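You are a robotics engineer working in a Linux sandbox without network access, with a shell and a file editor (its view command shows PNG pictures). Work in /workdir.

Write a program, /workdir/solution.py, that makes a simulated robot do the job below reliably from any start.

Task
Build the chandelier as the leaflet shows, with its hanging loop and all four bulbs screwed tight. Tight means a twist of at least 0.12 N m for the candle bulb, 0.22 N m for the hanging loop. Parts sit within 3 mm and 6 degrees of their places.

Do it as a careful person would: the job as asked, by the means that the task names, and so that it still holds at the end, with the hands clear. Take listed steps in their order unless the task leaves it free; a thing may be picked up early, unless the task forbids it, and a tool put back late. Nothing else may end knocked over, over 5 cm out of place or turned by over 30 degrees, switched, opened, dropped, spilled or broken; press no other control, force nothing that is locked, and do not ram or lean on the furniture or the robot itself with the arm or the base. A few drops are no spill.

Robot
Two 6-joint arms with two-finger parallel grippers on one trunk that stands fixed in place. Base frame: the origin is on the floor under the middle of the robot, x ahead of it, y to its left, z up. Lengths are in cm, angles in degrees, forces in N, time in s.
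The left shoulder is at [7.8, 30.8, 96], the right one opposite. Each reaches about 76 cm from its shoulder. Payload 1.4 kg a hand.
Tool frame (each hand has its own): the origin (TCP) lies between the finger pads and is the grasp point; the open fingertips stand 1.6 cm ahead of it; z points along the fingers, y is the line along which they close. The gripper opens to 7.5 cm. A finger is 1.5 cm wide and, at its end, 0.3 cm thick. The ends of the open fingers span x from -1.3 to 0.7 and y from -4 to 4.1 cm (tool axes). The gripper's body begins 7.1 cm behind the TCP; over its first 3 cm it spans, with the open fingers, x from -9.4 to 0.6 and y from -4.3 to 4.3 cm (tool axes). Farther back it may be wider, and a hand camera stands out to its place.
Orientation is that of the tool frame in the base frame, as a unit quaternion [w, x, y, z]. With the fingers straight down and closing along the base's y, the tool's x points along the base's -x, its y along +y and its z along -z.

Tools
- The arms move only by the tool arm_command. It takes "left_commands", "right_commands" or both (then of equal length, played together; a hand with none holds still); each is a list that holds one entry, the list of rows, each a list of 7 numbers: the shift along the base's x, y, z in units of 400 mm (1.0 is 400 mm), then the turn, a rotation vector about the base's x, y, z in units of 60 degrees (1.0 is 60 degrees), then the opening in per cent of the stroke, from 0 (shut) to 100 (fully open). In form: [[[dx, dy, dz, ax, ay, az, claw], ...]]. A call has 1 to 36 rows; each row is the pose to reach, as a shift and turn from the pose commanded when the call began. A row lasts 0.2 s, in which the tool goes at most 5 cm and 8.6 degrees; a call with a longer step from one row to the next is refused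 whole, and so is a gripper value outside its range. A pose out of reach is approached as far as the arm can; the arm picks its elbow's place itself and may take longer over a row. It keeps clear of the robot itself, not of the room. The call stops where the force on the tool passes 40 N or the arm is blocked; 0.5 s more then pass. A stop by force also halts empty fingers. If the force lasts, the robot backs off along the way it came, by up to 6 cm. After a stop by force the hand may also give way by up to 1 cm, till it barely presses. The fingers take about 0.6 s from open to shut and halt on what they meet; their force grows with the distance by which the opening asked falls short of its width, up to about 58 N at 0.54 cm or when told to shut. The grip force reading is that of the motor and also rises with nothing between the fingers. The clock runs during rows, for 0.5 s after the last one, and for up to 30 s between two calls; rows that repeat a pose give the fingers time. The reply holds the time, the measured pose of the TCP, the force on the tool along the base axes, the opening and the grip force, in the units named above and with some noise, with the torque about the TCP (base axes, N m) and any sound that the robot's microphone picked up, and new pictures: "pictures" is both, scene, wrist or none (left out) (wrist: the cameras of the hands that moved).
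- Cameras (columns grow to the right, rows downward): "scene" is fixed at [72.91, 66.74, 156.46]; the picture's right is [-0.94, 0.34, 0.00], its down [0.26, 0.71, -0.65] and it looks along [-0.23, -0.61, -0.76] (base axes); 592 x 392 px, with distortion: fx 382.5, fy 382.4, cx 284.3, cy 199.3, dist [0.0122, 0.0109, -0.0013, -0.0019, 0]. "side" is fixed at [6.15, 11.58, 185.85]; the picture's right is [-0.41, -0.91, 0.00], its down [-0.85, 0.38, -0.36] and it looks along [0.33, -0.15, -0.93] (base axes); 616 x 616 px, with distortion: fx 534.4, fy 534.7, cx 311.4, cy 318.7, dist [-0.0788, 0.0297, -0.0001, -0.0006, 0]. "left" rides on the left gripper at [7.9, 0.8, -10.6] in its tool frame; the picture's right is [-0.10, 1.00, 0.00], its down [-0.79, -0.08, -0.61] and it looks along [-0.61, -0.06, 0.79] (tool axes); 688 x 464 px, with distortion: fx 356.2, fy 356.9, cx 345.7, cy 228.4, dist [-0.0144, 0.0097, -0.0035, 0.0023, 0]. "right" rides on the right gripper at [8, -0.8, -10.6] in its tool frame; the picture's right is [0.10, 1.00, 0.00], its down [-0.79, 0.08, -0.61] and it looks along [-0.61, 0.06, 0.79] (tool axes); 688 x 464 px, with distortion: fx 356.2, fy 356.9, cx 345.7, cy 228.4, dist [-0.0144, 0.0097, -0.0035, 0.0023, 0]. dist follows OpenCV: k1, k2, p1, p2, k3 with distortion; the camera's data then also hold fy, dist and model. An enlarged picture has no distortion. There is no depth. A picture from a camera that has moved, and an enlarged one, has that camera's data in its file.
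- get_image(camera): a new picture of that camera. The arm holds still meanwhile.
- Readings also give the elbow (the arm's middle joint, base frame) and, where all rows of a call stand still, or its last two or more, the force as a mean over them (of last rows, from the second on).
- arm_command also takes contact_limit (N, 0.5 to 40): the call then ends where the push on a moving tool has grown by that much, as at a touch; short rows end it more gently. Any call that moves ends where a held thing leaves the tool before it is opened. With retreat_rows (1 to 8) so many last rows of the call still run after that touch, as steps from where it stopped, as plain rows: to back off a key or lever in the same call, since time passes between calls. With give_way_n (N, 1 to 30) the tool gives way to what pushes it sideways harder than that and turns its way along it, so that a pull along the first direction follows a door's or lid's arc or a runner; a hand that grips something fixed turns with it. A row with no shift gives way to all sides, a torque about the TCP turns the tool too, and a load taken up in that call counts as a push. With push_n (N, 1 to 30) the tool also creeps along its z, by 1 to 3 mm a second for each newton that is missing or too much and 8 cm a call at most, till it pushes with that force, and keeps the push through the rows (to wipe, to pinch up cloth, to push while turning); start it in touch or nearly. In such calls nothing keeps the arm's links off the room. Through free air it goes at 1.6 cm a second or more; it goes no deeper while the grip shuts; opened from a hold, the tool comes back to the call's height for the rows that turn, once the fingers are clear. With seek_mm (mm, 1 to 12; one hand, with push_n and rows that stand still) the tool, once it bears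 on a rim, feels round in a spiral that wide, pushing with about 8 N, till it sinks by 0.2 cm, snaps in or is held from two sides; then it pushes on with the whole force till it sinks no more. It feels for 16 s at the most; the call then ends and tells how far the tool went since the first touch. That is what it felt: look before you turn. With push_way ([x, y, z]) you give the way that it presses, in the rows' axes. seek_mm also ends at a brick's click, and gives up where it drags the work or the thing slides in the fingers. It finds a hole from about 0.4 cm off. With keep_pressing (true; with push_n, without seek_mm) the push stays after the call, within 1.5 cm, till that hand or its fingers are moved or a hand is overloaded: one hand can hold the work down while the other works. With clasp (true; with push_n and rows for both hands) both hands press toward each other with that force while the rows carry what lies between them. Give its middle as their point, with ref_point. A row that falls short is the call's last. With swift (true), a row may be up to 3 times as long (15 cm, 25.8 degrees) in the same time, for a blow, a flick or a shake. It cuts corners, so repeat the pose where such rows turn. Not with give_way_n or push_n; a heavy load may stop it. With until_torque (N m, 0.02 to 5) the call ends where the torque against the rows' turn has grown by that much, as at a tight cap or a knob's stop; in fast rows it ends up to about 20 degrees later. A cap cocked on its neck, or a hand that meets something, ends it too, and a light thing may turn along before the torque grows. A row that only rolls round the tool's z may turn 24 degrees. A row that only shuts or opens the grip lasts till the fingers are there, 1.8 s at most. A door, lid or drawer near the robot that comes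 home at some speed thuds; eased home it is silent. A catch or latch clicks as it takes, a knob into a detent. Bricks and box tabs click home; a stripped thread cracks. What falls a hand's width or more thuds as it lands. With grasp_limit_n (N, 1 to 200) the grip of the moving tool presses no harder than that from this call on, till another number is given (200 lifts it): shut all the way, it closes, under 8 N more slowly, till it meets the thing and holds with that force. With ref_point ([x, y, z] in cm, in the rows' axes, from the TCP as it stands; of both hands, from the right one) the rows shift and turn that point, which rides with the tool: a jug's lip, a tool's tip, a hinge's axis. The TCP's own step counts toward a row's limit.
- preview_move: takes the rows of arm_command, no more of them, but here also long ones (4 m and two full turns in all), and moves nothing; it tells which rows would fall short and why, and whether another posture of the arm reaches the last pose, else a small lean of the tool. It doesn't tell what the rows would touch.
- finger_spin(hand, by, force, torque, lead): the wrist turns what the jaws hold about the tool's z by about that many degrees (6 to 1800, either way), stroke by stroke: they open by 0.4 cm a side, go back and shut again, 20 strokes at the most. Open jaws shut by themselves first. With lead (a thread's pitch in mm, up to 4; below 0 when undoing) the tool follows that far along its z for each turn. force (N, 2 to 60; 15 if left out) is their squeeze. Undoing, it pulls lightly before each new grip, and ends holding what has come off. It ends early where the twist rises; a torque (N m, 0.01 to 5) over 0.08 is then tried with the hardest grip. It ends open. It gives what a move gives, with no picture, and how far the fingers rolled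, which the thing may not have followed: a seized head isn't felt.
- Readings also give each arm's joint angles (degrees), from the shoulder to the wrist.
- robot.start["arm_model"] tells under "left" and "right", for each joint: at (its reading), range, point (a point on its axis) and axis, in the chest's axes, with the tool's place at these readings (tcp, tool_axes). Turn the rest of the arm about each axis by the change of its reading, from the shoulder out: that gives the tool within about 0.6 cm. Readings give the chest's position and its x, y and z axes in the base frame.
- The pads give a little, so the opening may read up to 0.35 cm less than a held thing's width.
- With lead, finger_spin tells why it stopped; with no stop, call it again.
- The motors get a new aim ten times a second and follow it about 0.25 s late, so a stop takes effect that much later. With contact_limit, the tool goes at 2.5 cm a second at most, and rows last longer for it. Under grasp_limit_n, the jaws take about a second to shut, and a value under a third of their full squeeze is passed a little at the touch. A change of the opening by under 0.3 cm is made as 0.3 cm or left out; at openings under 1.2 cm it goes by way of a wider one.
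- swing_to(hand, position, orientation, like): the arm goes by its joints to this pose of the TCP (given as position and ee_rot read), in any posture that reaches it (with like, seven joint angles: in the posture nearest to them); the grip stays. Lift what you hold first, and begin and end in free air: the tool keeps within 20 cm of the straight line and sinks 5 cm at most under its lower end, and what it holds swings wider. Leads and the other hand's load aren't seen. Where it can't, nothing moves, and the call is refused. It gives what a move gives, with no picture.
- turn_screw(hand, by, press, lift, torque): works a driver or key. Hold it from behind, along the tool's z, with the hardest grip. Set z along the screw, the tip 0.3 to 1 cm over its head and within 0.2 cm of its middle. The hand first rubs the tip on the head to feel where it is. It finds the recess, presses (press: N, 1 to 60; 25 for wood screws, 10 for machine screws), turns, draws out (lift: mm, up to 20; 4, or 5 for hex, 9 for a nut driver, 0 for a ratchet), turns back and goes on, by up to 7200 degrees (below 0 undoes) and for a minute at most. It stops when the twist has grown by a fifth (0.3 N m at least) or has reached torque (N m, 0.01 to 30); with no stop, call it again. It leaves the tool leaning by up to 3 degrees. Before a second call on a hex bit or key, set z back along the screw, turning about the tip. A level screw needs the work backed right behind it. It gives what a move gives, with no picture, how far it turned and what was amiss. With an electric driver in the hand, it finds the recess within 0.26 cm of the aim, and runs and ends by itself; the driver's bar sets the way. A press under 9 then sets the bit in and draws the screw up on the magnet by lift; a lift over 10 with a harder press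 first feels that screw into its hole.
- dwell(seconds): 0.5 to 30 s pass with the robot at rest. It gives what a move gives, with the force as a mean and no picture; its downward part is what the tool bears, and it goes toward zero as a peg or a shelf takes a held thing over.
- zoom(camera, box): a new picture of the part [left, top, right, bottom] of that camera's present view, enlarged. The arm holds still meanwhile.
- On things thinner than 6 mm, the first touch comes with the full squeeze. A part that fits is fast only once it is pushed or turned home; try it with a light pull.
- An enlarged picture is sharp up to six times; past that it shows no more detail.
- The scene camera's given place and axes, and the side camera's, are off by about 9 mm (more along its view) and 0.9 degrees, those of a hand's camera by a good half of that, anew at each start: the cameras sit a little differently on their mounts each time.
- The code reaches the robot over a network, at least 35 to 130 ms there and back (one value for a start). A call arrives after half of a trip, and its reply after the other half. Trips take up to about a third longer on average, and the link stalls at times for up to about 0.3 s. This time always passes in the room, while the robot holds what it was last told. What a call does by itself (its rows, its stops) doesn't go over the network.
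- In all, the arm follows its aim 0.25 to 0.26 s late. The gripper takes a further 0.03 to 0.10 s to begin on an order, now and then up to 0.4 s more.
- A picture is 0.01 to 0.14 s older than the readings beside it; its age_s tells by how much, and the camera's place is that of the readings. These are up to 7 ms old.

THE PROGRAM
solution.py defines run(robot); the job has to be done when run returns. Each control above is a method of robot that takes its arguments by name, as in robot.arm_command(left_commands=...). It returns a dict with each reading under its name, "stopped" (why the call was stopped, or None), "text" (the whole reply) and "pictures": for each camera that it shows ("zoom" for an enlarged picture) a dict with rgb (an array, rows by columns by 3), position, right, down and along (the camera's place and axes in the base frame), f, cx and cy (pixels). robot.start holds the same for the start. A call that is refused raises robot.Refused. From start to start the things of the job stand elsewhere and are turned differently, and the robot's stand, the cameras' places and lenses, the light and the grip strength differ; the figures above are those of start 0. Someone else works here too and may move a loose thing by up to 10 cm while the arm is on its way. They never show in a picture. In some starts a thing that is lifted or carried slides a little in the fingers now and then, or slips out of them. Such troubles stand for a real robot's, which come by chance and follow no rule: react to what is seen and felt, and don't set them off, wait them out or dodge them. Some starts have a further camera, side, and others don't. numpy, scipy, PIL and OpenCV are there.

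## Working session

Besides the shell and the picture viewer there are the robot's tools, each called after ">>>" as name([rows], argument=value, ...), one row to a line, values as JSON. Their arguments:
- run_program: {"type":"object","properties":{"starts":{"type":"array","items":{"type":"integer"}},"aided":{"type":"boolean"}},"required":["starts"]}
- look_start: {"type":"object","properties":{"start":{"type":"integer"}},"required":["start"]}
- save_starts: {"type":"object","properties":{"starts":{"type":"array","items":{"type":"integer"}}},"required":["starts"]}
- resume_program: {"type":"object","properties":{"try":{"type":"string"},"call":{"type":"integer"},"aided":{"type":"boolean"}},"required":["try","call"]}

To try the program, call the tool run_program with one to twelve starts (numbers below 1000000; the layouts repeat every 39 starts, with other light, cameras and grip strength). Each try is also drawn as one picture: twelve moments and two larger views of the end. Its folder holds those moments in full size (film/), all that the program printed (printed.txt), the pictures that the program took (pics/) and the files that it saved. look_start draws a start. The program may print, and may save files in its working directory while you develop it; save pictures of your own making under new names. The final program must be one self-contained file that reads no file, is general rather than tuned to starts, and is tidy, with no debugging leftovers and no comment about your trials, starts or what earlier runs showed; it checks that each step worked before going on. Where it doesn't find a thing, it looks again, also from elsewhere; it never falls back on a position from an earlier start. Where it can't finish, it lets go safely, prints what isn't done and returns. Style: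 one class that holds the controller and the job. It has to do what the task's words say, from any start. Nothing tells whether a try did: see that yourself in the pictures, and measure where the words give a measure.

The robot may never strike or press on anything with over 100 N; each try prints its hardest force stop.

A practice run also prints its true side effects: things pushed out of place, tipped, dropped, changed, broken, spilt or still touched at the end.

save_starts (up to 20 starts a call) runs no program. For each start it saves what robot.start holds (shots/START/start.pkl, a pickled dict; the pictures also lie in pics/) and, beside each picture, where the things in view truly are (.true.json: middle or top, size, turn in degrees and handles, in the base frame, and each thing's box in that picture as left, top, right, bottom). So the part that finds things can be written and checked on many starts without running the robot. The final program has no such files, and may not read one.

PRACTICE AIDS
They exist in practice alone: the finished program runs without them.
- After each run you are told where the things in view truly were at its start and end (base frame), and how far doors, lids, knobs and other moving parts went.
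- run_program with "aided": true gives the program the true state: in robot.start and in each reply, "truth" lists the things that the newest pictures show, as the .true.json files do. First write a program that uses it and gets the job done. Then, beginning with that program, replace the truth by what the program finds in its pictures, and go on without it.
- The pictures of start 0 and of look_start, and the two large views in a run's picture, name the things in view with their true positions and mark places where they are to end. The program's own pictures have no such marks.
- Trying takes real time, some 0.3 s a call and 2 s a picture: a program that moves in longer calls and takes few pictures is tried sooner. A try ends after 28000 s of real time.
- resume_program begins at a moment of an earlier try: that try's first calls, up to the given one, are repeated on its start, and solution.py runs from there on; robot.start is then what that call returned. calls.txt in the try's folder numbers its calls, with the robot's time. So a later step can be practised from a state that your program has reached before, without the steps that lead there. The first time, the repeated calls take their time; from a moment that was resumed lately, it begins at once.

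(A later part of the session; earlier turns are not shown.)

```bash
cd /workdir; cat src/c_see.py; cat src/e_parts.py
```

```text
# ---------------------------------------------------------------- pictures

CHANNELS = np.array([[0.33, 0.45, 0.22], [0.9, -0.9, 0.0], [0.4, 0.4, -0.8]], np.float32)
COARSE = (0.5, 0.4, 0.3, 0.2, 0.15)
FINE = (0.25, 0.2, 0.15, 0.1, 0.1, 0.06, 0.06, 0.04, 0.04)


def view_of(picture):
    """A picture as an ideal pinhole view."""
    rgb = picture["rgb"]
    f, cx, cy = picture["f"], picture["cx"], picture["cy"]
    if picture.get("dist") is not None:
        lens = np.array([[f, 0, cx], [0, picture.get("fy", f), cy], [0, 0, 1]])
        ideal = np.array([[f, 0, cx], [0, f, cy], [0, 0, 1]])
        maps = cv2.initUndistortRectifyMap(lens, np.array(picture["dist"], float), None, ideal,
                                           rgb.shape[1::-1], cv2.CV_32FC1)
        rgb = cv2.remap(rgb, *maps, cv2.INTER_CUBIC, borderMode=cv2.BORDER_REPLICATE)
    u, _, v = np.linalg.svd(np.array([picture["right"], picture["down"], picture["along"]], float).T)
    return Record(rgb=rgb, f=f, centre=np.array([cx, cy]), size=np.array(rgb.shape[1::-1]),
                  frame=pose(picture["position"], u @ v), blockers=[], maps={})


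def project(view, points):
    """Pixels and depths of points."""
    local = carry(inverse(view.frame), points)
    depth = np.maximum(local[..., 2], 0.5)
    return view.centre + view.f * local[..., :2] / depth[..., None], local[..., 2]


def in_sight(view, points, own=None, border=4):
    """Which points lie in the picture and behind none of the view's blockers."""
    pixels, depth = project(view, points)
    seen = (depth > 2) & (pixels > border).all(1) & (pixels < view.size - 1 - border).all(1)
    eye = view.frame[:3, 3]
    rays = unit(points - eye)
    for blocker in view.blockers:
        if blocker is not own:
            middle = carry(blocker.frame, blocker.shape.middle) - eye
            near = seen & (middle @ middle - (rays @ middle) ** 2 < blocker.shape.radius ** 2)
            if near.any():
                back = inverse(blocker.frame)
                seen[near] = ~hides(blocker.shape, carry(back, points[near]), carry(back, eye))
    return seen


def outline(view, shape, frame, own=None):
    """The visible edge samples of a shape at a pose: their places in the shape, pixels and normals."""
    points, normals, valid = contour(shape, carry(inverse(frame), view.frame[:3, 3]))
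    whole = valid.sum()
    valid[valid] = in_sight(view, carry(frame, points[valid]), own)
    pixels, depth = project(view, carry(frame, points[valid]))
    across = unit((normals[valid] @ frame[:3, :3].T @ view.frame[:3, :3])[:, :2])
    return Record(points=points[valid], pixels=pixels, across=across, share=len(pixels) / max(whole, 1),
                  scale=view.f / depth.mean() if len(depth) else 1.0)


def sample(image, pixels, border=cv2.BORDER_REPLICATE):
    pixels = np.asarray(pixels, np.float32)
    return cv2.remap(image, pixels, None, cv2.INTER_LINEAR, borderMode=border)


def tones(view, sigma=0.5):
    """The picture in lightness and two colour differences, blurred by about sigma pixels."""
    level = int(round(np.log2(max(sigma, 0.5))))
    if level not in view.maps:
        blurred = cv2.GaussianBlur(view.rgb.astype(np.float32), (0, 0), np.hypot(0.8, 2.0 ** level * (level >= 0)))
        view.maps[level] = cv2.transform(blurred, CHANNELS)
    return view.maps[level]


def snap(view, drawn, reach):
    """For each drawn sample, the offset to the likeliest edge within reach (pixels) and its weight (0 to 1)."""
    stride = max(0.5, reach / 10)
    count = int(np.ceil(reach / stride)) + 2
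    offsets = np.arange(-count, count + 1) * stride
    image = tones(view, stride * 0.9)
    pixels = drawn.pixels[:, None] + offsets[None, :, None] * drawn.across[:, None]
    along = (drawn.across @ [[0, 1], [-1, 0]])[:, None] * max(1.5, stride * 1.5)
    profile = (sample(image, pixels) + sample(image, pixels + along) + sample(image, pixels - along)) / 3
    slope = np.linalg.norm(profile[:, 2:] - profile[:, :-2], axis=2) / (2 * stride)
    clear = slope * max(1.0, stride) / (profile[:, 1:-1, 0] + 40) / 0.02
    clear = clear ** 2 / (1 + clear ** 2)
    middle = slope[:, 1:-1]
    peaks = (middle >= slope[:, 2:]) & (middle > slope[:, :-2])
    nearness = np.exp(-0.5 * (offsets[2:-2] / (0.6 * reach)) ** 2)
    best = (peaks * np.sqrt(middle) * clear[:, 1:-1] * nearness).argmax(1)
    rows = np.arange(len(best))
    before, at, after = slope[rows, best], slope[rows, best + 1], slope[rows, best + 2]
    fraction = np.clip(0.5 * (before - after) / np.minimum(before - 2 * at + after, -1e-6), -0.5, 0.5)
    offset = offsets[best + 2] + fraction * stride
    return offset, clear[rows, best + 1] * peaks[rows, best] / (1 + (offset / (0.4 * reach)) ** 2) ** 2


def edge_field(view, shrink):
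    """For each pixel of the shrunken picture: how clear an edge it has, and its direction as a doubled angle."""
    key = ("edges", shrink)
    if key not in view.maps:
        image = tones(view)
        if shrink > 1:
            image = cv2.resize(image, None, fx=1 / shrink, fy=1 / shrink, interpolation=cv2.INTER_AREA)
        dx, dy = (cv2.Sobel(image, cv2.CV_32F, k, 1 - k) / 8 / (image[..., :1] + 40) for k in (1, 0))
        xx, xy, yy = (cv2.transform(product, np.ones((1, 3))) for product in (dx * dx, dx * dy, dy * dy))
        clear = 1 / (xx + yy + 0.025 ** 2)
        view.maps[key] = np.dstack([(xx + yy) * clear, (xx - yy) * clear, 2 * xy * clear, np.ones_like(xx)])
    return view.maps[key]


def match(field, shrink, pixels, across):
    """How well edges with these normals agree with an edge field at the pixels, and whether they are in sight."""
    clear, cosine, sine, seen = cv2.split(sample(field, (pixels + 0.5) / shrink - 0.5, cv2.BORDER_CONSTANT))
    x, y = across.astype(np.float32).T
    agree = 0.5 + 0.5 * (cosine * (x * x - y * y) + sine * (2 * x * y)) / (clear + 1e-6)
    agree *= agree
    return clear * (agree * agree - 0.27) / 0.73, seen


def support(view, drawn):
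    """How well the picture bears out an outline, from about 0 to 1."""
    if len(drawn.pixels) < 6:
        return 0.0
    shrink = max(1, int(drawn.scale / 16))
    return float(match(edge_field(view, shrink), shrink, drawn.pixels[None], drawn.across)[0].mean())


def slide(view, drawn, reach, shrink):
    """The shift in pixels that lays the drawn edges best on the picture's, and how well."""
    count = int(np.ceil(reach / shrink))
    shifts = np.mgrid[-count:count + 1, -count:count + 1].reshape(2, -1).T.astype(np.float32)
    some = np.linspace(0, len(drawn.pixels) - 1, min(len(drawn.pixels), 200)).astype(int)
    pixels = drawn.pixels[some].astype(np.float32) + shifts[:, None] * shrink
    score = match(edge_field(view, shrink), shrink, pixels, drawn.across[some])[0].mean(1)
    score *= 1 - 0.2 * (shifts ** 2).sum(1) / count ** 2
    return shifts[score.argmax()] * float(shrink), float(score.max())


def leverage(view, points, across, pivot):
    """How far the samples move along their normals (pixels) for a nudge about the pivot."""
    local = carry(inverse(view.frame), points)
    pull = np.c_[across, -(across * local[:, :2]).sum(1) / local[:, 2]] * (view.f / local[:, 2:])
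    pull = pull @ view.frame[:3, :3].T
    return np.c_[pull, np.radians(np.cross(points - pivot, pull))]


def fit(views, shape, frame, spread, reaches=FINE, own=None, pivot=None, play=0.0):
    """Nudge a shape about a pivot, within the spread of each coordinate, till its outline lies on the views' edges.

    With play (cm) it is first slid that far over the first view."""
    centre = pose(shape.middle if pivot is None else pivot)
    prior, start = np.diag(np.array(spread, float) ** -2), frame @ centre
    for stage, reach in enumerate((0.1,) * bool(play) + tuple(reaches)):
        sliding = play > 0 and stage == 0
        pivot = frame @ centre
        stiffness, pull = prior.copy(), -prior @ gap(pivot, start)
        for view in views[:1] if sliding else views:
            drawn = outline(view, shape, frame, own)
            if len(drawn.pixels) >= 6:
                pixels = max(1.5, reach * drawn.scale)
                lever = leverage(view, carry(frame, drawn.points), drawn.across, pivot[:3, 3])
                if sliding:
                    shift = slide(view, drawn, play * drawn.scale, 1 + int(drawn.scale * max(0.07, play / 40)))[0]
                    offset, weight, lever[:, 3:] = drawn.across @ shift, 1.0, 0.0
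                else:
                    offset, weight = snap(view, drawn, pixels)
                weighted = lever.T * weight * min(1, 12 / reach / len(lever)) / (0.8 * pixels) ** 2
                stiffness, pull = stiffness + weighted @ lever, pull + weighted @ offset
        frame = nudge(pivot, np.linalg.solve(stiffness, pull)) @ inverse(centre)
    return frame


def rating_of(views, shape, frame, own=None):
    """The support for a shape at a pose over the views, and how many whole outlines of it they show."""
    drawings = [outline(view, shape, frame, own) for view in views]
    shares = sum(drawn.share for drawn in drawings)
    return sum(support(view, drawn) * drawn.share for view, drawn in zip(views, drawings)) / max(shares, 1e-3), shares


def best_fit(views, shape, frames, spread, reaches=FINE, own=None, **how):
    """The best of the fits that begin at these poses, with its rating and the outlines in sight."""
    fits = [fit(views, shape, frame, spread, reaches, own, **how) for frame in frames]
    return max(((frame, *rating_of(views, shape, frame, own)) for frame in fits),
               key=lambda result: result[1] * min(result[2], 0.8) ** 0.3)


def aspect(shape, eye):
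    """A few samples of the shape's outline as seen from about this direction."""
    key = tuple(np.floor(unit(eye - shape.middle) * 6) + 0.5)
    if key not in shape.aspects:
        points, normals, valid = contour(shape, shape.middle + unit(key) * max(40, 2 * shape.radius))
        some = np.flatnonzero(valid)
        some = some[np.linspace(0, len(some) - 1, min(len(some), 48)).astype(int)]
        shape.aspects[key] = np.array([points[some], normals[some]], np.float32)
    return shape.aspects[key]


def evidence(view, field, shrink, shape, frame, shifts):
    """For each shift of a shape's pose: the support in an edge field and the share of its outline in sight."""
    points, normals = aspect(shape, carry(inverse(frame), view.frame[:3, 3]))
    seen = inverse(view.frame) @ frame
    local, moves = carry(seen, points).astype(np.float32), (shifts @ view.frame[:3, :3]).astype(np.float32)
    zoom = np.float32(view.f) / np.maximum(local[:, 2] + moves[:, 2:], 1)
    pixels = np.dstack([(local[:, k] + moves[:, k:k + 1]) * zoom + np.float32(view.centre[k]) for k in (0, 1)])
    value, sight = match(field, shrink, pixels, unit((normals @ seen[:3, :3].T)[:, :2]))
    return value.mean(1), sight.mean(1)


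def wood(view):
    """For each pixel of the picture shrunk by four, whether it has the warm colour of the table."""
    if "wood" not in view.maps:
        red, _, blue = cv2.split(cv2.resize(view.rgb, None, fx=0.25, fy=0.25, interpolation=cv2.INTER_AREA) + 1e-3)
        warmth = (red - blue) / red * (red > 45)
        warm = warmth[warmth > 0.25]
        view.maps["wood"] = (warmth > (np.median(warm) - 0.12 if len(warm) else 0.25)).astype(np.float32)
    return view.maps["wood"]


# ---------------------------------------------------------------- the kit

TABLE = 74.0
ON_TABLE = (1.0, 1.0, 0.01, 0.02, 0.02, 10.0)
IN_HAND = (0.3, 0.1, 0.3, 1.5, 6.0, 2.0)
HUB_TOP, STEM_TOP, SLOT_AT = 3.56, 18.4, 3.0
TUBE_AT, TUBE_TOP, TENON_FOOT = 9.6, 12.2, 1.5
RACK_TOP, RACK_PITCH, BLOCK_TOP, BLOCK_HOLE_AT = 0.6, 5.2, 1.9, 3.2
PIN = 1.39
# A thread: the twist (N m) that it needs, its pitch, the turns (degrees) that take it home, and the squeeze (N) for it.
LOOP_THREAD = Record(twist=0.22, pitch=0.18, home=1440, squeeze=40)
BULB_THREAD = Record(twist=0.12, pitch=0.26, home=1080, squeeze=28)
RACK_PLACES = [pose([0, (k - 1.5) * RACK_PITCH, RACK_TOP]) for k in range(4)]
BLOCK_HOLES = [pose(turn(Z * 90 * k) @ (X + Y) * BLOCK_HOLE_AT) for k in range(4)]


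def lying(along, height, dip, roll=0.0):
    """The rest of a part on its side: the point along its axis lies at this height and the axis dips toward x."""
    return pose(height * Z, turn(Y * (90 + dip)) @ turn(Z * roll)) @ pose(-along * Z)


def upturned(height):
    return pose(height * Z, turn(X * 180))


def kind(name, count, shape, rests, period=0, grips=(), squeeze=40, weight=0.0, tip=(0, 0, 0), peg=False, fallen=(),
         tone=(0.0, 9.0), yaws=None, wide=0.0):
    """A sort of thing. It looks the same when turned about its z by the period, or by any angle if that is 0.

    It is found in one of its rests, or in a fallen one after a mishap. A grip is the point on an upright axis
    where the pads meet it, how far ahead of the TCP that lies, and its width there. Squeeze and weight are in N.
    The tip is the middle of the face that meets its seat first: the end of a peg, or else the mouth of a bore.
    The tone bounds its lightness as a share of the table's, and the yaws how it may be turned.
    It is given as wide if it is wider above its grip.
    """
    return Record(name=name, count=count, shape=shape, rests=rests, period=period, grips=grips, squeeze=squeeze,
                  weight=weight, tip=np.array(tip, float), peg=peg, fallen=list(fallen), tone=tone, yaws=yaws,
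                  wide=wide, grasps=None)


def hub_shape():
    corners = [(SLOT_AT + 1.03 * a, 0.63 * b, HUB_TOP) for a, b in ((-1, -1), (1, -1), (1, 1), (-1, 1))]
    slot = [line(corners[k - 1], corners[k], Z, 8 if k % 2 else 5) for k in range(4)]
    return union(lathe([(0, 0), (5.17, 0), (5.17, HUB_TOP), (0, HUB_TOP)], [1, 2]),
                 lathe([(0, HUB_TOP), (0.49, HUB_TOP), (0.49, STEM_TOP - 1.2), (0.49, STEM_TOP - 0.6), (0.49, STEM_TOP),
                        (0, STEM_TOP)], []), marks(ring(0.49, STEM_TOP, 20)),
                 *[marks(*slot, frame=pose(axes=turn(Z * 90 * k))) for k in range(4)])


def arm_shape():
    tube = pose(TUBE_AT * X)
    profile = [(0, 0), (0.88, 0), (0.88, 5.17), (1.35, 5.17), (1.35, 5.57), (0.88, 5.57), (0.88, TUBE_TOP),
               (0.62, TUBE_TOP), (0.62, 10.9), (0, 10.9)]
    return union(lathe(profile, [1, 3, 4, 5, 6, 7], tube), marks(ring(0.88, 10.6), frame=tube),
                 box((-0.95, -0.575, 3.65), (TUBE_AT, 0.575, 4.75)), box((-1.0, -0.57, TENON_FOOT), (1.0, 0.57, 3.65)))


def loop_shape():
    angles = np.radians(np.arange(15, 360, 30))
    return union(lathe([(0.55, 0), (1.36, 0), (1.36, 2.0), (0, 2.0), (0, 1.3), (0.55, 1.3)], [0, 1, 2]),
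                 lathe(np.c_[1.68 + 0.37 * np.cos(angles), 0.37 * np.sin(angles)], [], pose(3.58 * Z, turn(X * 90))))


def block_shape():
    hole = ring(0.67, BLOCK_TOP)
    hole[:, 6:9] = Z
    return union(box((-5.5, -5.5, 0), (5.5, 5.5, BLOCK_TOP)), *[marks(hole, frame=place) for place in BLOCK_HOLES])


def rack_shape():
    pockets = [hull(list(itertools.product((-1.8, 1.8), (y - 1.4, y + 1.4), (0, 3.0))))
               for y in (np.arange(4) - 1.5) * RACK_PITCH]
    return union(box((-2.5, -10.3, 0), (10.8, 10.3, RACK_TOP)), *pockets)


def round_shape(profile, creases):
    return union(lathe(profile, creases))


STANDING = [np.eye(4)]
HUB = kind("hub", 1, hub_shape(), STANDING, 90, [((0, 0, z), 0.0, 0.98) for z in (13.5, 16.0, 9.0)], 200)
ARM = kind("arm", 4, arm_shape(), [pose(RACK_TOP * Z - 5 * X)], 360,
           [((TUBE_AT, 0, 10.2), 0.0, 1.76), ((TUBE_AT, 0, 11.0), 0.3, 1.76)], 200, 1.3, TENON_FOOT * Z, True,
           [lying(5.4, 1.1, 0.0, roll) for roll in (90, -90)])
COVER = kind("hub cover", 1,
             round_shape([(0.57, 0), (4.39, 0), (4.39, 0.39), (1.6, 1.3), (1.6, 3.0), (0.57, 3.0)], [1, 2, 3, 4, 5]),
             STANDING, 0, [((0, 0, 2.4), 0.7, 3.2)], weight=1.0)
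COLUMN = kind("oak column", 1,
              round_shape([(0.57, 0), (1.21, 0), (1.74, 1.46), (2.0, 2.92), (1.61, 5.36), (1.2, 7.8), (0.57, 7.8)],
                          [0, 1, 5, 6]),
              STANDING, 0, [((0, 0, 2.92), 0.2, 4.0)], weight=0.4, fallen=[lying(2.92, 2.0, 9.0)])
COLLAR = kind("brass collar", 1, round_shape([(0.57, 0), (1.8, 0), (1.8, 1.09), (0.9, 1.6), (0.57, 1.6)], [0, 1, 2, 4]),
              STANDING, 0, [((0, 0, 0.9), 0.9, 3.6), ((0, 0, 1.1), 1.0, 3.6)], weight=0.4)
LOOP = kind("hanging loop", 1, loop_shape(), [lying(2.5, 1.11, 15.7, 90.0)], 180, [((0, 0, 0.85), 0.5, 2.72)],
            weight=0.4, fallen=STANDING, tone=(0.0, 0.58), wide=4.1)
CUP = kind("candle cup", 4,
           round_shape([(0.97, 0), (2.32, 0), (2.65, 0.75), (2.65, 1.7), (2.34, 1.7), (2.34, 1.2), (0.97, 1.2)],
                       [0, 1, 3, 4, 5, 6]),
           STANDING, 0, [((0, 0, 1.3), 0.7, 5.3)], weight=0.4)
SLEEVE = kind("candle sleeve", 4, round_shape([(0.97, 0), (1.25, 0), (1.25, 5.2), (0.97, 5.2)], [0, 1, 2, 3]),
              STANDING, 0, [((0, 0, 3.0), 0.0, 2.5)], 20, 0.1, fallen=[lying(2.6, 1.25, 0.0)])
BULB = kind("candle bulb", 4,
            union(lathe([(0, 0), (0.5, 0), (0.5, PIN), (0.9, PIN), (1.455, 2.78), (1.67, 4.0), (1.62, 5.2), (1.31, 6.5),
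                         (0.77, 8.0), (0.15, 9.1), (0, 9.1)], [1, 2, 3]), marks(blunt_ring(0.15, 9.1, 36))),
            [lying(4.5, 1.64, 2.6)], 0, [((0, 0, 4.4), 0.4, 3.34), ((0, 0, 4.4), 0.9, 3.34)], 42, 0.25, peg=True,
            tone=(0.7, 9.0))
BLOCK = kind("bulb block", 1, block_shape(), STANDING, 90)
RACK = kind("rack", 1, rack_shape(), STANDING, 360)
FULL_RACK = kind("rack of arms", 1, union(RACK.shape, *[moved(ARM.shape, place) for place in RACK_PLACES]),
                 [pose(-5 * X)], 360)
LEAFLET = kind("leaflet", 1, union(box((0, -21.1, 0), (0.3, 21.1, 31.4), 1.5)), [pose(0.2 * Z, turn(Y * 30))], 360,
               yaws=(-16, 16))
AT_START = (HUB, FULL_RACK, COVER, COLUMN, COLLAR, LOOP, CUP, SLEEVE, BULB, BLOCK)


def seat(sort, base, frame, mouth, drops=(), thread=None):
    """A part's place in the frame of its base, which is the hub or the part on another seat.

    The part first meets the base when it is higher by the mouth. It is let go at one of the drops above its place,
    or where its thread begins."""
    return Record(kind=sort, base=base, frame=frame, mouth=mouth, drops=drops or (mouth - 0.5,), thread=thread,
                  part=None, effort=0.0, tries=0, turned=0.0, done=False)


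def leaflet_steps():
    """The seats in the leaflet's order, step by step."""
    def on_stem(sort, height, *more):
        return [seat(sort, None, pose(height * Z), STEM_TOP - height, *more)]

    def on_tubes(sort, height, *more):
        return [seat(sort, arm, pose([TUBE_AT, 0, height]), TUBE_TOP - height, *more) for arm in arms]

    arms = [seat(ARM, None, pose(axes=turn(Z * 90 * k)) @ pose(SLOT_AT * X), HUB_TOP - TENON_FOOT, (0.0,)) for k in range(4)]
    return [arms, on_stem(COVER, 4.75, (0.8, 2.6, 4.4)), on_stem(COLUMN, 7.75, (0.5, 2.2)), on_stem(COLLAR, 15.55, (0.4,)),
            on_stem(LOOP, 17.15, (), LOOP_THREAD), on_tubes(CUP, 5.57, (0.5, 1.8)), on_tubes(SLEEVE, 6.77, (0.5, 1.8)),
            on_tubes(BULB, TUBE_TOP - 1.36, (), BULB_THREAD)]


def thing(sort, frame, holder=None):
    """A thing of a kind: loose, standing in a holder, or on a seat of the chandelier."""
    return Record(kind=sort, shape=sort.shape, frame=frame, holder=holder, seat=None, rating=0.0, sightings=0.0)


def middle_of(item):
    return carry(item.frame, item.shape.middle)


def overlap(one, other):
    """How deep two things lie in each other; below zero, about how far they are apart."""
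    apart = length(middle_of(one) - middle_of(other))
    if apart > one.shape.radius + other.shape.radius + FIELD_REACH or one.holder is other or other.holder is one:
        return -FIELD_REACH
    room = [distance_to(b.shape, carry(inverse(b.frame) @ a.frame, np.vstack([a.shape.skin, a.shape.middle]))).min()
            for a, b in ((one, other), (other, one))]
    return -min(*room, apart - 2.0)


def is_upright(frame):
    return abs(frame[2, 2]) > 0.95


def is_round(sort, frame):
    """Whether turning the thing about the vertical changes nothing."""
    return not sort.period and is_upright(frame)


# ---------------------------------------------------------------- the hands

MOUNT = {"left": pose([7.952, 0.755, -10.654], turn([-28.4, -31.38, 91.76])),
         "right": pose([7.961, -0.774, -10.623], turn([-30.57, -27.7, 81.11]))}


def hand_shape(opening):
    """What the hand hides from its own camera."""
    finger = np.array([(-0.8, 0, 1.7), (0.9, 0, 1.7), (0.9, 0.7, 1.7), (-0.8, 0.7, 1.7), (0.9, 0, -7), (0.9, 3.3, -7),
                       (-9.5, 0, -5.3), (-9.5, 3, -5.3), (0.9, 1.2, -1.3)]) + (opening / 2 - 0.15) * Y
    return union(hull(finger), hull(finger * (1, -1, 1)), hull(list(itertools.product((-9.6, 0.8), (-7, 7), (-6.3, -12)))))
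```

```bash
cd /workdir; cat src/f_map.py; cat src/g_room.py
```

```text
# ---------------------------------------------------------------- finding things

SLACK = np.array([0.05, 0.05, 0.05, 0.08, 0.08, 0.08])
TILE = 16.0


def camera_pose(hand, joints, errors, play):
    return true_tool(hand, joints, errors, play) @ nudge(MOUNT[hand], errors[15:])


def camera_slopes(view, errors):
    """The camera's pose for a view by the arm's errors, and how it changes with each of them."""
    frame = camera_pose(view.hand, view.joints, errors, view.play)
    changed = [camera_pose(view.hand, view.joints, errors + 1e-3 * step, view.play) for step in np.eye(len(errors))]
    turns = np.array(changed)[:, :3, :3] @ frame[:3, :3].T
    shifts = np.array(changed)[:, :3, 3] - frame[:3, 3]
    return frame, np.c_[shifts, np.degrees(turns[:, (2, 0, 1), (1, 2, 0)])].T / 1e-3


def block_view(view, things):
    """Tell a view what may hide things from it."""
    view.blockers = [Record(shape=hand_shape(view.opening), frame=view.frame @ inverse(view.mount))] + list(things)


def register(view, things, covariance):
    """Move a view's camera, as far as its covariance allows, till the known things lie on their edges."""
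    block_view(view, things)
    drawings = [(item, outline(view, item.shape, item.frame, item)) for item in things]
    if sum(len(drawn.pixels) for _, drawn in drawings) < 30:
        return
    points = np.vstack([carry(item.frame, drawn.points) for item, drawn in drawings])
    drawn = Record(pixels=project(view, points)[0], across=np.vstack([drawn.across for _, drawn in drawings]))
    start, prior = view.frame, np.linalg.inv(covariance)

    def pull_toward(offset, weight):
        lever = -leverage(view, points, drawn.across, view.frame[:3, 3])
        weighted = lever.T * weight
        step = np.linalg.solve(prior + weighted @ lever, weighted @ offset - prior @ gap(view.frame, start))
        view.frame = nudge(view.frame, step)
        drawn.pixels = project(view, points)[0]

    lever = leverage(view, points, drawn.across, start[:3, 3])
    reach = np.clip(4 * np.sqrt(((lever @ covariance) * lever).sum(1).mean()), 14, 90)
    shrink, centre, choices = 3 if reach > 30 else 2, drawn.pixels.mean(0), []
    for angle in np.arange(-int(reach / 18), int(reach / 18) + 1) * 1.6:
        spin = turn(Z * angle)[:2, :2]
        turned = Record(pixels=(drawn.pixels - centre) @ spin.T + centre, across=drawn.across @ spin.T)
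        shift, score = slide(view, turned, reach, shrink)
        choices.append((score, turned.pixels + shift))
    target = max(choices, key=lambda choice: choice[0])[1]
    for _ in range(2):
        pull_toward(((target - drawn.pixels) * drawn.across).sum(1), 5 / len(points))
    for pixels in (9, 7, 6, 5, 4, 4, 3, 3, 2, 2):
        offset, weight = snap(view, drawn, pixels)
        pull_toward(offset, weight / pixels ** 2)


def trace(view, things, play=0):
    """Note in a view where it shows the edges of the things, and how well; each may be off by play pixels."""
    block_view(view, things)
    view.traces = []
    for item in things:
        drawn = outline(view, item.shape, item.frame, item)
        if drawn.share > 0.15 and len(drawn.pixels) >= 12 and drawn.scale > 4.5:
            if play:
                drawn.pixels += slide(view, drawn, play, 1)[0]
            offset, weight = snap(view, drawn, 2.5)
            view.traces.append(Record(item=item, points=drawn.points, across=drawn.across, weight=weight,
                                      lines=(drawn.pixels * drawn.across).sum(1) + offset,
                                      support=support(view, drawn), share=drawn.share * min(1, drawn.scale / 9)))


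def rate(views, things):
    """Rate each thing by the support that it has over the views."""
    for item in things:
        traces = [(t.support, t.share) for view in views for t in view.traces if t.item is item]
        supports, shares = np.reshape(traces, (-1, 2)).T
        item.sightings = shares.sum()
        item.rating = supports @ shares / (shares.sum() + 0.05)


def adjust(views, things, errors, rounds=3):
    """Bring the arms' errors, the views' cameras and the things' places into agreement with the traced edges.

    Returns the covariance of each arm's errors."""
    count = len(ERROR_MEAN)
    arms = {hand: np.arange(count) + count * k for k, hand in enumerate(SIDE)}
    places = {id(item): 2 * count + 6 * len(views) + 3 * k + np.arange(3) for k, item in enumerate(things)}
    size = 2 * count + 6 * len(views) + 3 * len(things)
    for later in range(rounds):
        stiffness, pull = np.eye(size) * 1e-2, np.zeros(size)

        def add(index, lever, weight, miss):
            stiffness[np.ix_(index, index)] += (lever.T * weight) @ lever
            pull[index] += (lever.T * weight) @ miss

        for hand, index in arms.items():
            add(index, np.eye(count), ERROR_SPREAD ** -2, ERROR_MEAN - errors[hand])
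        for k, view in enumerate(views):
            camera = 2 * count + 6 * k + np.arange(6)
            expected, slopes = camera_slopes(view, errors[view.hand])
            miss = gap(view.frame, expected)
            doubt = 1 + np.mean((miss / SLACK) ** 2) / 4 * (later > 0)
            add(np.r_[arms[view.hand], camera], np.c_[slopes, -np.eye(6)], SLACK ** -2 / doubt, miss)
            for t in view.traces:
                if id(t.item) in places and t.support > 0.15:
                    points = carry(t.item.frame, t.points)
                    miss = t.lines - (project(view, points)[0] * t.across).sum(1)
                    own = leverage(view, points, t.across, t.item.frame[:3, 3])[:, (0, 1, 5)]
                    own[:, 2] *= not is_round(t.item.kind, t.item.frame)
                    weight = t.weight * min(1, 40 / len(points)) / (1 + (miss / 1.5) ** 2)
                    lever = np.c_[-leverage(view, points, t.across, view.frame[:3, 3]), own]
                    add(np.r_[camera, places[id(t.item)]], lever, weight, miss)
        step = np.linalg.solve(stiffness, pull)
        for hand, index in arms.items():
            errors[hand] = errors[hand] + step[index]
        for k, view in enumerate(views):
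            view.frame = nudge(view.frame, step[2 * count + 6 * k:][:6])
        for item in things:
            x, y, yaw = step[places[id(item)]]
            item.frame = nudge(item.frame, np.array([x, y, 0, 0, 0, yaw]))
    held = np.linalg.inv(stiffness[:size - 3 * len(things), :size - 3 * len(things)])
    return {hand: held[np.ix_(index, index)] for hand, index in arms.items()}


def open_field(view):
    """A view's edges at about five pixels a cm, without those on or next to its blockers."""
    shrink = 2 if view.frame[2, 3] > TABLE + 26 else 3
    field = edge_field(view, shrink)
    v, u = np.mgrid[0:view.size[1]:6, 0:view.size[0]:6] + 2.5
    rays = np.c_[(np.c_[u.ravel(), v.ravel()] - view.centre) / view.f, np.ones(u.size)]
    free = in_sight(view, carry(view.frame, rays * 150), border=-6).reshape(u.shape).astype(np.float32)
    free = cv2.resize(cv2.erode(free, np.ones((3, 3))), None, fx=6 / shrink, fy=6 / shrink)
    return field * free[:field.shape[0], :field.shape[1], None], shrink


def wood_share(view, points):
    """The share of the points in a view's picture that lie on the table's colour."""
    pixels = project(view, points[in_sight(view, points)])[0]
    return sample(wood(view), pixels[None] / 4).mean() if len(pixels) > 3 else 0.0


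def looks_right(view, item):
    """Whether a thing has the table around it and the lightness of its kind, or is too hidden to tell."""
    drawn = outline(view, item.shape, item.frame, item)
    if drawn.share < 0.4:
        return True
    around = ring(item.shape.radius + 2, 0, 24)[:, :3] + np.r_[middle_of(item)[:2], TABLE]
    light = tones(view)[..., 0]
    table = np.median(light[2::4, 2::4][wood(view)[:light.shape[0] // 4, :light.shape[1] // 4] > 0.5])
    inside = np.median(sample(light, (drawn.pixels - 0.3 * drawn.scale * drawn.across)[None]))
    return wood_share(view, around) > 0.25 and item.kind.tone[0] < inside / table < item.kind.tone[1]


def guesses(views, things, wanted, centres, least):
    """Likely poses for the wanted (kind, rest) pairs in the tiles around the centres, where no known thing is."""
    fields = [open_field(view) for view in views]
    busy = [cv2.GaussianBlur(field[..., 0], (0, 0), 6) for field, _ in fields]
    grid = np.c_[np.mgrid[-TILE / 2:TILE / 2:0.5, -TILE / 2:TILE / 2:0.5].reshape(2, -1).T, np.zeros(int(2 * TILE) ** 2)]
    found = []
    for centre in centres:
        centre = np.r_[centre[:2], TABLE]
        useful, worth = [], np.zeros(len(grid), bool)
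        for view, (field, shrink), edges in zip(views, fields, busy):
            ray = centre - view.frame[:3, 3]
            pixels = project(view, centre + grid + 1.5 * Z)[0][None]
            lively = sample(edges, pixels / shrink, cv2.BORDER_CONSTANT)[0] > 0.06
            on_wood = sample(wood(view), pixels / 4, cv2.BORDER_CONSTANT).mean()
            if length(ray) < 66 and -ray[2] > 0.5 * length(ray) and lively.any() and on_wood > 0.1:
                useful.append((on_wood / length(ray), view, field, shrink))
                worth |= lively
        useful = sorted(useful, key=lambda entry: -entry[0])[:4]
        worth &= (clearances((centre + grid + Z)[:, None], np.zeros(1), things) > 0.9).all(1)
        for sort, rest in wanted if worth.any() else ():
            span = sort.yaws or (0, sort.period if is_upright(rest) else 360)
            yaws = [0] if is_round(sort, rest) else np.arange(*span, min(15, 45 / sort.shape.radius))
            frames = [pose(centre, turn(Z * yaw)) @ rest for yaw in yaws]
            scores = []
            for frame in frames:
                value, sight = sum(np.array(evidence(*entry[1:], sort.shape, frame, grid[worth])) for entry in useful)
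                scores.append(value / (sight + 0.3) * (sight > 0.45))
            scores, shifts = np.array(scores), grid[worth]
            for _ in range(3):
                turned, shifted = np.unravel_index(scores.argmax(), scores.shape)
                if scores[turned, shifted] > least:
                    found.append(thing(sort, pose(shifts[shifted]) @ frames[turned]))
                    found[-1].rating = scores[turned, shifted]
                    scores[:, np.linalg.norm(shifts - shifts[shifted], axis=1) < 2.5] = 0
    return found


def views_of(views, item, count=4):
    """The nearest views that show a thing."""
    good = [view for view in views if in_sight(view, carry(item.frame, item.shape.skin[::3]), item).mean() > 0.3]
    return sorted(good, key=lambda view: length(view.frame[:3, 3] - middle_of(item)))[:count]


def polish(views, item, spread=ON_TABLE, play=0.0):
    """Fit a thing closely. It is also tried turned and, if it lies on its side, shifted and end for end."""
    frames = [item.frame]
    if item.kind is HUB and rating_of(views, item.shape, item.frame, item)[1] > 0.5:
        frames += [spun(item.frame, middle_of(item), angle) for angle in (-36, -24, -12, 12, 24, 36)]
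    if item.kind is FULL_RACK:
        frames += [item.frame @ pose(Y * shift) for shift in (-RACK_PITCH, RACK_PITCH)]
    if not is_upright(item.frame) and item.kind.yaws is None:
        along = unit(item.frame[:3, 2] * (1, 1, 0))
        frames += [pose(along * shift) @ spun(item.frame, middle_of(item), angle)
                   for angle, shift in ((-12, 0), (12, 0), (0, -0.8), (0, 0.8), (180, -0.4), (180, 0.4))]
    item.frame, item.rating, item.sightings = best_fit(views, item.shape, frames, spread, COARSE + FINE[3:6], item, play=play)


def discover(views, things, wanted, centres, least):
    """Things of the wanted (kind, rest) pairs that the views show besides the known ones, the best first."""
    for view in views:
        block_view(view, things)
    rough = sorted(guesses(views, things, wanted, centres, 0.45 * least), key=lambda item: -item.rating)
    if any(sort is BULB for sort, _ in wanted):
        rough += [thing(BULB, raised(block.frame @ hole, BLOCK_TOP - PIN), block)
                  for block in things if block.kind is BLOCK for hole in BLOCK_HOLES]
    if any(sort is ARM for sort, _ in wanted):
        rough += [thing(ARM, rack.frame @ place, rack) for rack in things if rack.kind is RACK for place in RACK_PLACES]
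    found = []
    for item in rough:
        good = views_of(views, item)
        if good and (item.holder or sum(other.kind is item.kind for other, _ in found) < item.kind.count + 2):
            item.frame, item.rating, item.sightings = best_fit(good, item.shape, [item.frame], ON_TABLE, COARSE)
            if item.rating * min(1, item.sightings / 0.8) > 0.75 * least:
                polish(good, item)
            if item.rating * min(1, item.sightings / 0.8) > least and looks_right(good[0], item):
                found.append((item, good))
    kept = []
    for item, good in sorted(found, key=lambda entry: -entry[0].rating * entry[0].shape.radius ** 0.2):
        for view in good:
            block_view(view, list(things) + kept)
        apart = all(overlap(item, other) < 0.35 for other in list(things) + kept)
        if apart and rating_of(good, item.shape, item.frame)[1] > 0.65 * item.sightings:
            kept.append(item)
    return kept


def wood_votes(views, points):
    """For a grid of points: 1 where the views show wood, -1 where they show something else, 0 where unseen."""
    votes = np.zeros(points.shape[:2])
    for view in views:
        seen = in_sight(view, points.reshape(-1, 3)).reshape(votes.shape)
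        votes += seen * (2 * sample(wood(view), project(view, points)[0] / 4 - 0.375) - 1)
    return np.clip(votes, -1, 1)


def table_bounds(views):
    """The near edge and the two ends of the table."""
    xs, ys = np.arange(8.0, 56.0), np.arange(-90.0, 90.0)
    votes = wood_votes(views, np.dstack([*np.meshgrid(xs, ys, indexing="ij"), np.full((len(xs), len(ys)), TABLE)])) - 0.05
    along = np.cumsum(votes[xs > 30].sum(0))
    right, left = along[ys < 0].argmin(), (ys < 0).sum() + along[ys >= 0].argmax()
    near = np.cumsum(votes[:, right:left].sum(1)).argmin()
    return Record(near=xs[near] + 0.5, right=ys[right] + 0.5, left=ys[left] + 0.5, top=TABLE)


def find_leaflet(views, things):
    """The leaflet, if it shows. Its edges give its plane, and the wood beside it gives its two ends."""
    centres = [(x, y) for x in (58, 58 + TILE) for y in np.arange(-1.5, 2) * TILE]
    found = discover(views, things, [(LEAFLET, LEAFLET.rests[0])], centres, 0.2)[:1]
    for leaflet in found:
        for view in views:
            block_view(view, things)
        shifts = np.arange(-45, 45.1, 0.5)
        votes = wood_votes(views, carry(leaflet.frame, [[(0, y, z) for y in shifts] for z in (1, 2, 3)])).sum(0)
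        leaflet.frame = leaflet.frame @ pose(Y * shifts[np.convolve(votes, np.ones(4 * 21 + 1), "same").argmin()])
        polish(views_of(views, leaflet), leaflet, play=0.8)
    return found
# ---------------------------------------------------------------- room to move

# Balls (x, y, z, radius) that fill the links. A finger's are in rows: z, radius, first x, last x, count.
FINGER_ROWS = ((1.3, 0.2, -0.45, 0.45, 2), (0.6, 0.27, -1.15, 0.45, 3), (-0.3, 0.35, -1.85, 0.35, 3),
               (-1.4, 0.45, -2.8, 0.25, 3), (-2.8, 0.75, -3.8, 0.0, 3), (-4.5, 1.1, -5.6, -0.4, 3), (-5.8, 1.35, -8.2, -0.7, 4))
BODY_BALLS = ([(x, y, -8.3, 1.5) for x in (-8, -5.7, -3.2, -0.9) for y in (-3, -1, 1, 3)]
              + [(-4.45, 0, -11.5, 3.1), (-4.45, 0, -15.5, 3.1), (-8.3, 0, -10.2, 1.6), (8.3, 0, -12, 2.5)]
              + [(x, 0, -12.5, 0.9) for x in (1, 3, 5)])
LINK_BALLS = (np.array([(0, 0, UPPER_ARM, 5.0)]), np.array([(x, 0, 6, 4.8) for x in (0, 6, 12, 18)], float),
              np.array([(0, 0, 0, 4.6), (3, 0, -WRIST, 3.9), (7, 0, -WRIST, 3.9)]))
PARK = np.array([-45.0, -35.0, 115.0, 75.0, 90.0, 0.0])
YAWS, TILTS = np.arange(-180, 180, 15.0), np.arange(-150, 151, 7.5)


def hand_balls(opening):
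    fingers = [(x, side * (opening / 2 + radius), z, radius) for z, radius, first, last, count in FINGER_ROWS
               for x in np.linspace(first, last, count) for side in (1, -1)]
    balls = np.array(fingers + BODY_BALLS)
    balls[:, 3] += 0.04 * np.maximum(-balls[:, 2], 0)
    return balls


def arm_balls(hand, joints, errors, tool_balls):
    """Centres and radii of the balls of an arm for each row of joint readings."""
    frames = foot_error(hand, errors) @ np.array(links(hand, joints + joint_errors(hand, joints, errors, 0.0)))
    balls = (*LINK_BALLS, tool_balls)
    centres = [some[:, :3] @ frame[:, :3, :3].transpose(0, 2, 1) + frame[:, None, :3, 3] for frame, some in zip(frames, balls)]
    return np.concatenate(centres, 1), np.vstack(balls)[:, 3]


def clearances(centres, radii, obstacles):
    """For each row of balls, the room between them and each obstacle."""
    result = np.full((len(centres), len(obstacles)), FIELD_REACH)
    points = centres.reshape(-1, 3)
    squares, sizes = (points ** 2).sum(1), np.tile(radii, len(centres))
    for k, item in enumerate(obstacles):
        middle = middle_of(item)
        near = np.flatnonzero(squares - 2 * points @ middle + middle @ middle < (item.shape.radius + sizes + 4) ** 2)
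        if len(near):
            room = np.full(len(points), FIELD_REACH)
            room[near] = distance_to(item.shape, carry(inverse(item.frame), points[near])) - sizes[near]
            result[:, k] = room.reshape(len(centres), -1).min(1)
    return result


def trunk_for(hand):
    """The robot as this hand has to avoid it: its plate, mast and the arms' feet, and the other arm at rest."""
    centres, radii = arm_balls(OTHER[hand], PARK[None], ERROR_MEAN, hand_balls(STROKE))
    blocks = [((-30, -44, 60), (15.5, 44, 90)), ((-8, -6, 90), (6, 6, 190)),
              ((centres[0] - radii[:, None]).min(0), (centres[0] + radii[:, None]).max(0))]
    blocks += [(foot(side) - (5.5, 5.5, 6), foot(side) + (5.5, 5.5, 5)) for side in SIDE]
    shape = union(*[hull(list(itertools.product(*zip(*block)))) for block in blocks])
    return Record(shape=shape, frame=np.eye(4))


def grasps_of(sort):
    """The ways to hold a kind, by grip, tilt and yaw: the tool's pose in the thing's frame, and what each costs.

    Where the tip lies aside of the grip, the fingers should close along that line: so the camera sees the tip."""
    if sort.grasps is None:
        axes = aim(YAWS[None, :], TILTS[:, None])
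        tools = np.array([poses(np.array(point) - ahead * axes[..., 2], axes) for point, ahead, _ in sort.grips])
        balls = hand_balls(sort.grips[0][2])
        balls[-len(BODY_BALLS):, 3] += 0.9
        centres = balls[:, :3] @ np.swapaxes(tools[..., :3, :3], -1, -2) + tools[..., None, :3, 3]
        room = (distance_to(sort.shape, centres.reshape(-1, 3)).reshape(centres.shape[:-1]) - balls[:, 3]).min(-1)
        costs = np.minimum((TILTS[:, None] / 45) ** 2, 4) + 0.2 * np.arange(len(tools))[:, None, None]
        askew = np.cos(np.radians(YAWS)) ** 2 * (sort.grips[0][0][0] > 0)
        costs = costs + 4 * askew + 12 * (askew > 0.3)
        sort.grasps = Record(tools=tools, costs=np.where(room > -0.3, costs, np.inf), width=sort.grips[0][2])
    return sort.grasps


def turning_tools(sort, frame, yaws, tilts):
    """The tool's poses for turning a standing part about its axis, with the fingertips clear of what it sits on."""
    (point, ahead, _), axes = sort.grips[0], aim(yaws, tilts)
    return poses(carry(frame, point) - max(ahead, 1.9 - point[2]) * axes[..., 2], axes)


def girth(sort, frame):
    """The width past which the fingers come down to their grip on a thing at this pose."""
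    return max(sort.grips[0][2], sort.wide * is_upright(frame))


def hover_over(item):
    """How far the hand rises from a thing till its fingers are clear of it."""
    top = carry(item.frame, item.shape.skin)[:, 2].max()
    return float(np.clip(top - carry(item.frame, item.kind.grips[0][0])[2] + 2.8, 4.5, 7.5))


def joint_steps(hand, start, end, stride):
    """Joint angles from start to end, so close that the tool goes a stride (cm) or twice as many degrees at most."""
    tools = links(hand, np.linspace(start, end, 9))[3]
    shift = np.linalg.norm(np.diff(tools[:, :3, 3], axis=0), axis=1).max()
    cosine = ((tools[1:, :3, :3] * tools[:-1, :3, :3]).sum((1, 2)).min() - 1) / 2
    count = 8 * max(shift, np.degrees(np.arccos(min(cosine, 1))) / 2) / stride
    return np.linspace(start, end, int(count) + 2)[1:]


def find_way(hand, start, goal, free, random):
    """Joint angles to pass between two postures, such that free() holds all along; None if there is no way."""
    def grow(tree, target):
        """Extend the tree's nearest branch toward a target. Returns whether it has got there."""
        branch = min(tree, key=lambda branch: length((branch[-1] - target) * (1, 1, 0.9, 0.5, 0.4, 0.3)))
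        steps = joint_steps(hand, branch[-1], target, 0.9)
        count = np.r_[free(steps), False].argmin()
        if count == len(steps) or count > 2:
            tree.append(branch + [target if count == len(steps) else steps[2 * count // 3]])
        return count == len(steps)

    trees = [[start]], [[goal]]
    if grow(trees[0], goal):
        return [goal]
    for attempt in range(500):
        tree, other = trees[attempt % 2], trees[1 - attempt % 2]
        near = tree[random.integers(len(tree))][-1]
        stray = random.normal((0, -0.7, -0.3, 0.3, 0, 0), (0.8, 1, 1.3, 1, 0.6, 1.0)) * random.choice((1.5, 4, 8, 14))
        known = len(tree)
        pull = max(0, random.uniform(-0.5, 0.4)) * (other[0][0] - near)
        grow(tree, np.clip(near + pull + stray, LOWEST + 2, HIGHEST - 2))
        if len(tree) > known and grow(other, tree[-1][-1]):
            way = trees[0][-1] + trees[1][-1][-2::-1]
            break
    else:
        return None
    for _ in range(8 * len(way)):
        first, last = np.sort(random.uniform(-0.3, len(way) - 0.7, 2).clip(0, len(way) - 1))
        ends = [np.array([np.interp(at, range(len(way)), angles) for angles in np.transpose(way)]) for at in (first, last)]
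        if np.ceil(last) - np.floor(first) > 1 and free(joint_steps(hand, *ends, 0.9)).all():
            way = way[:int(np.ceil(first))] + ends + way[int(last) + 1:]
    return way[1:]
```

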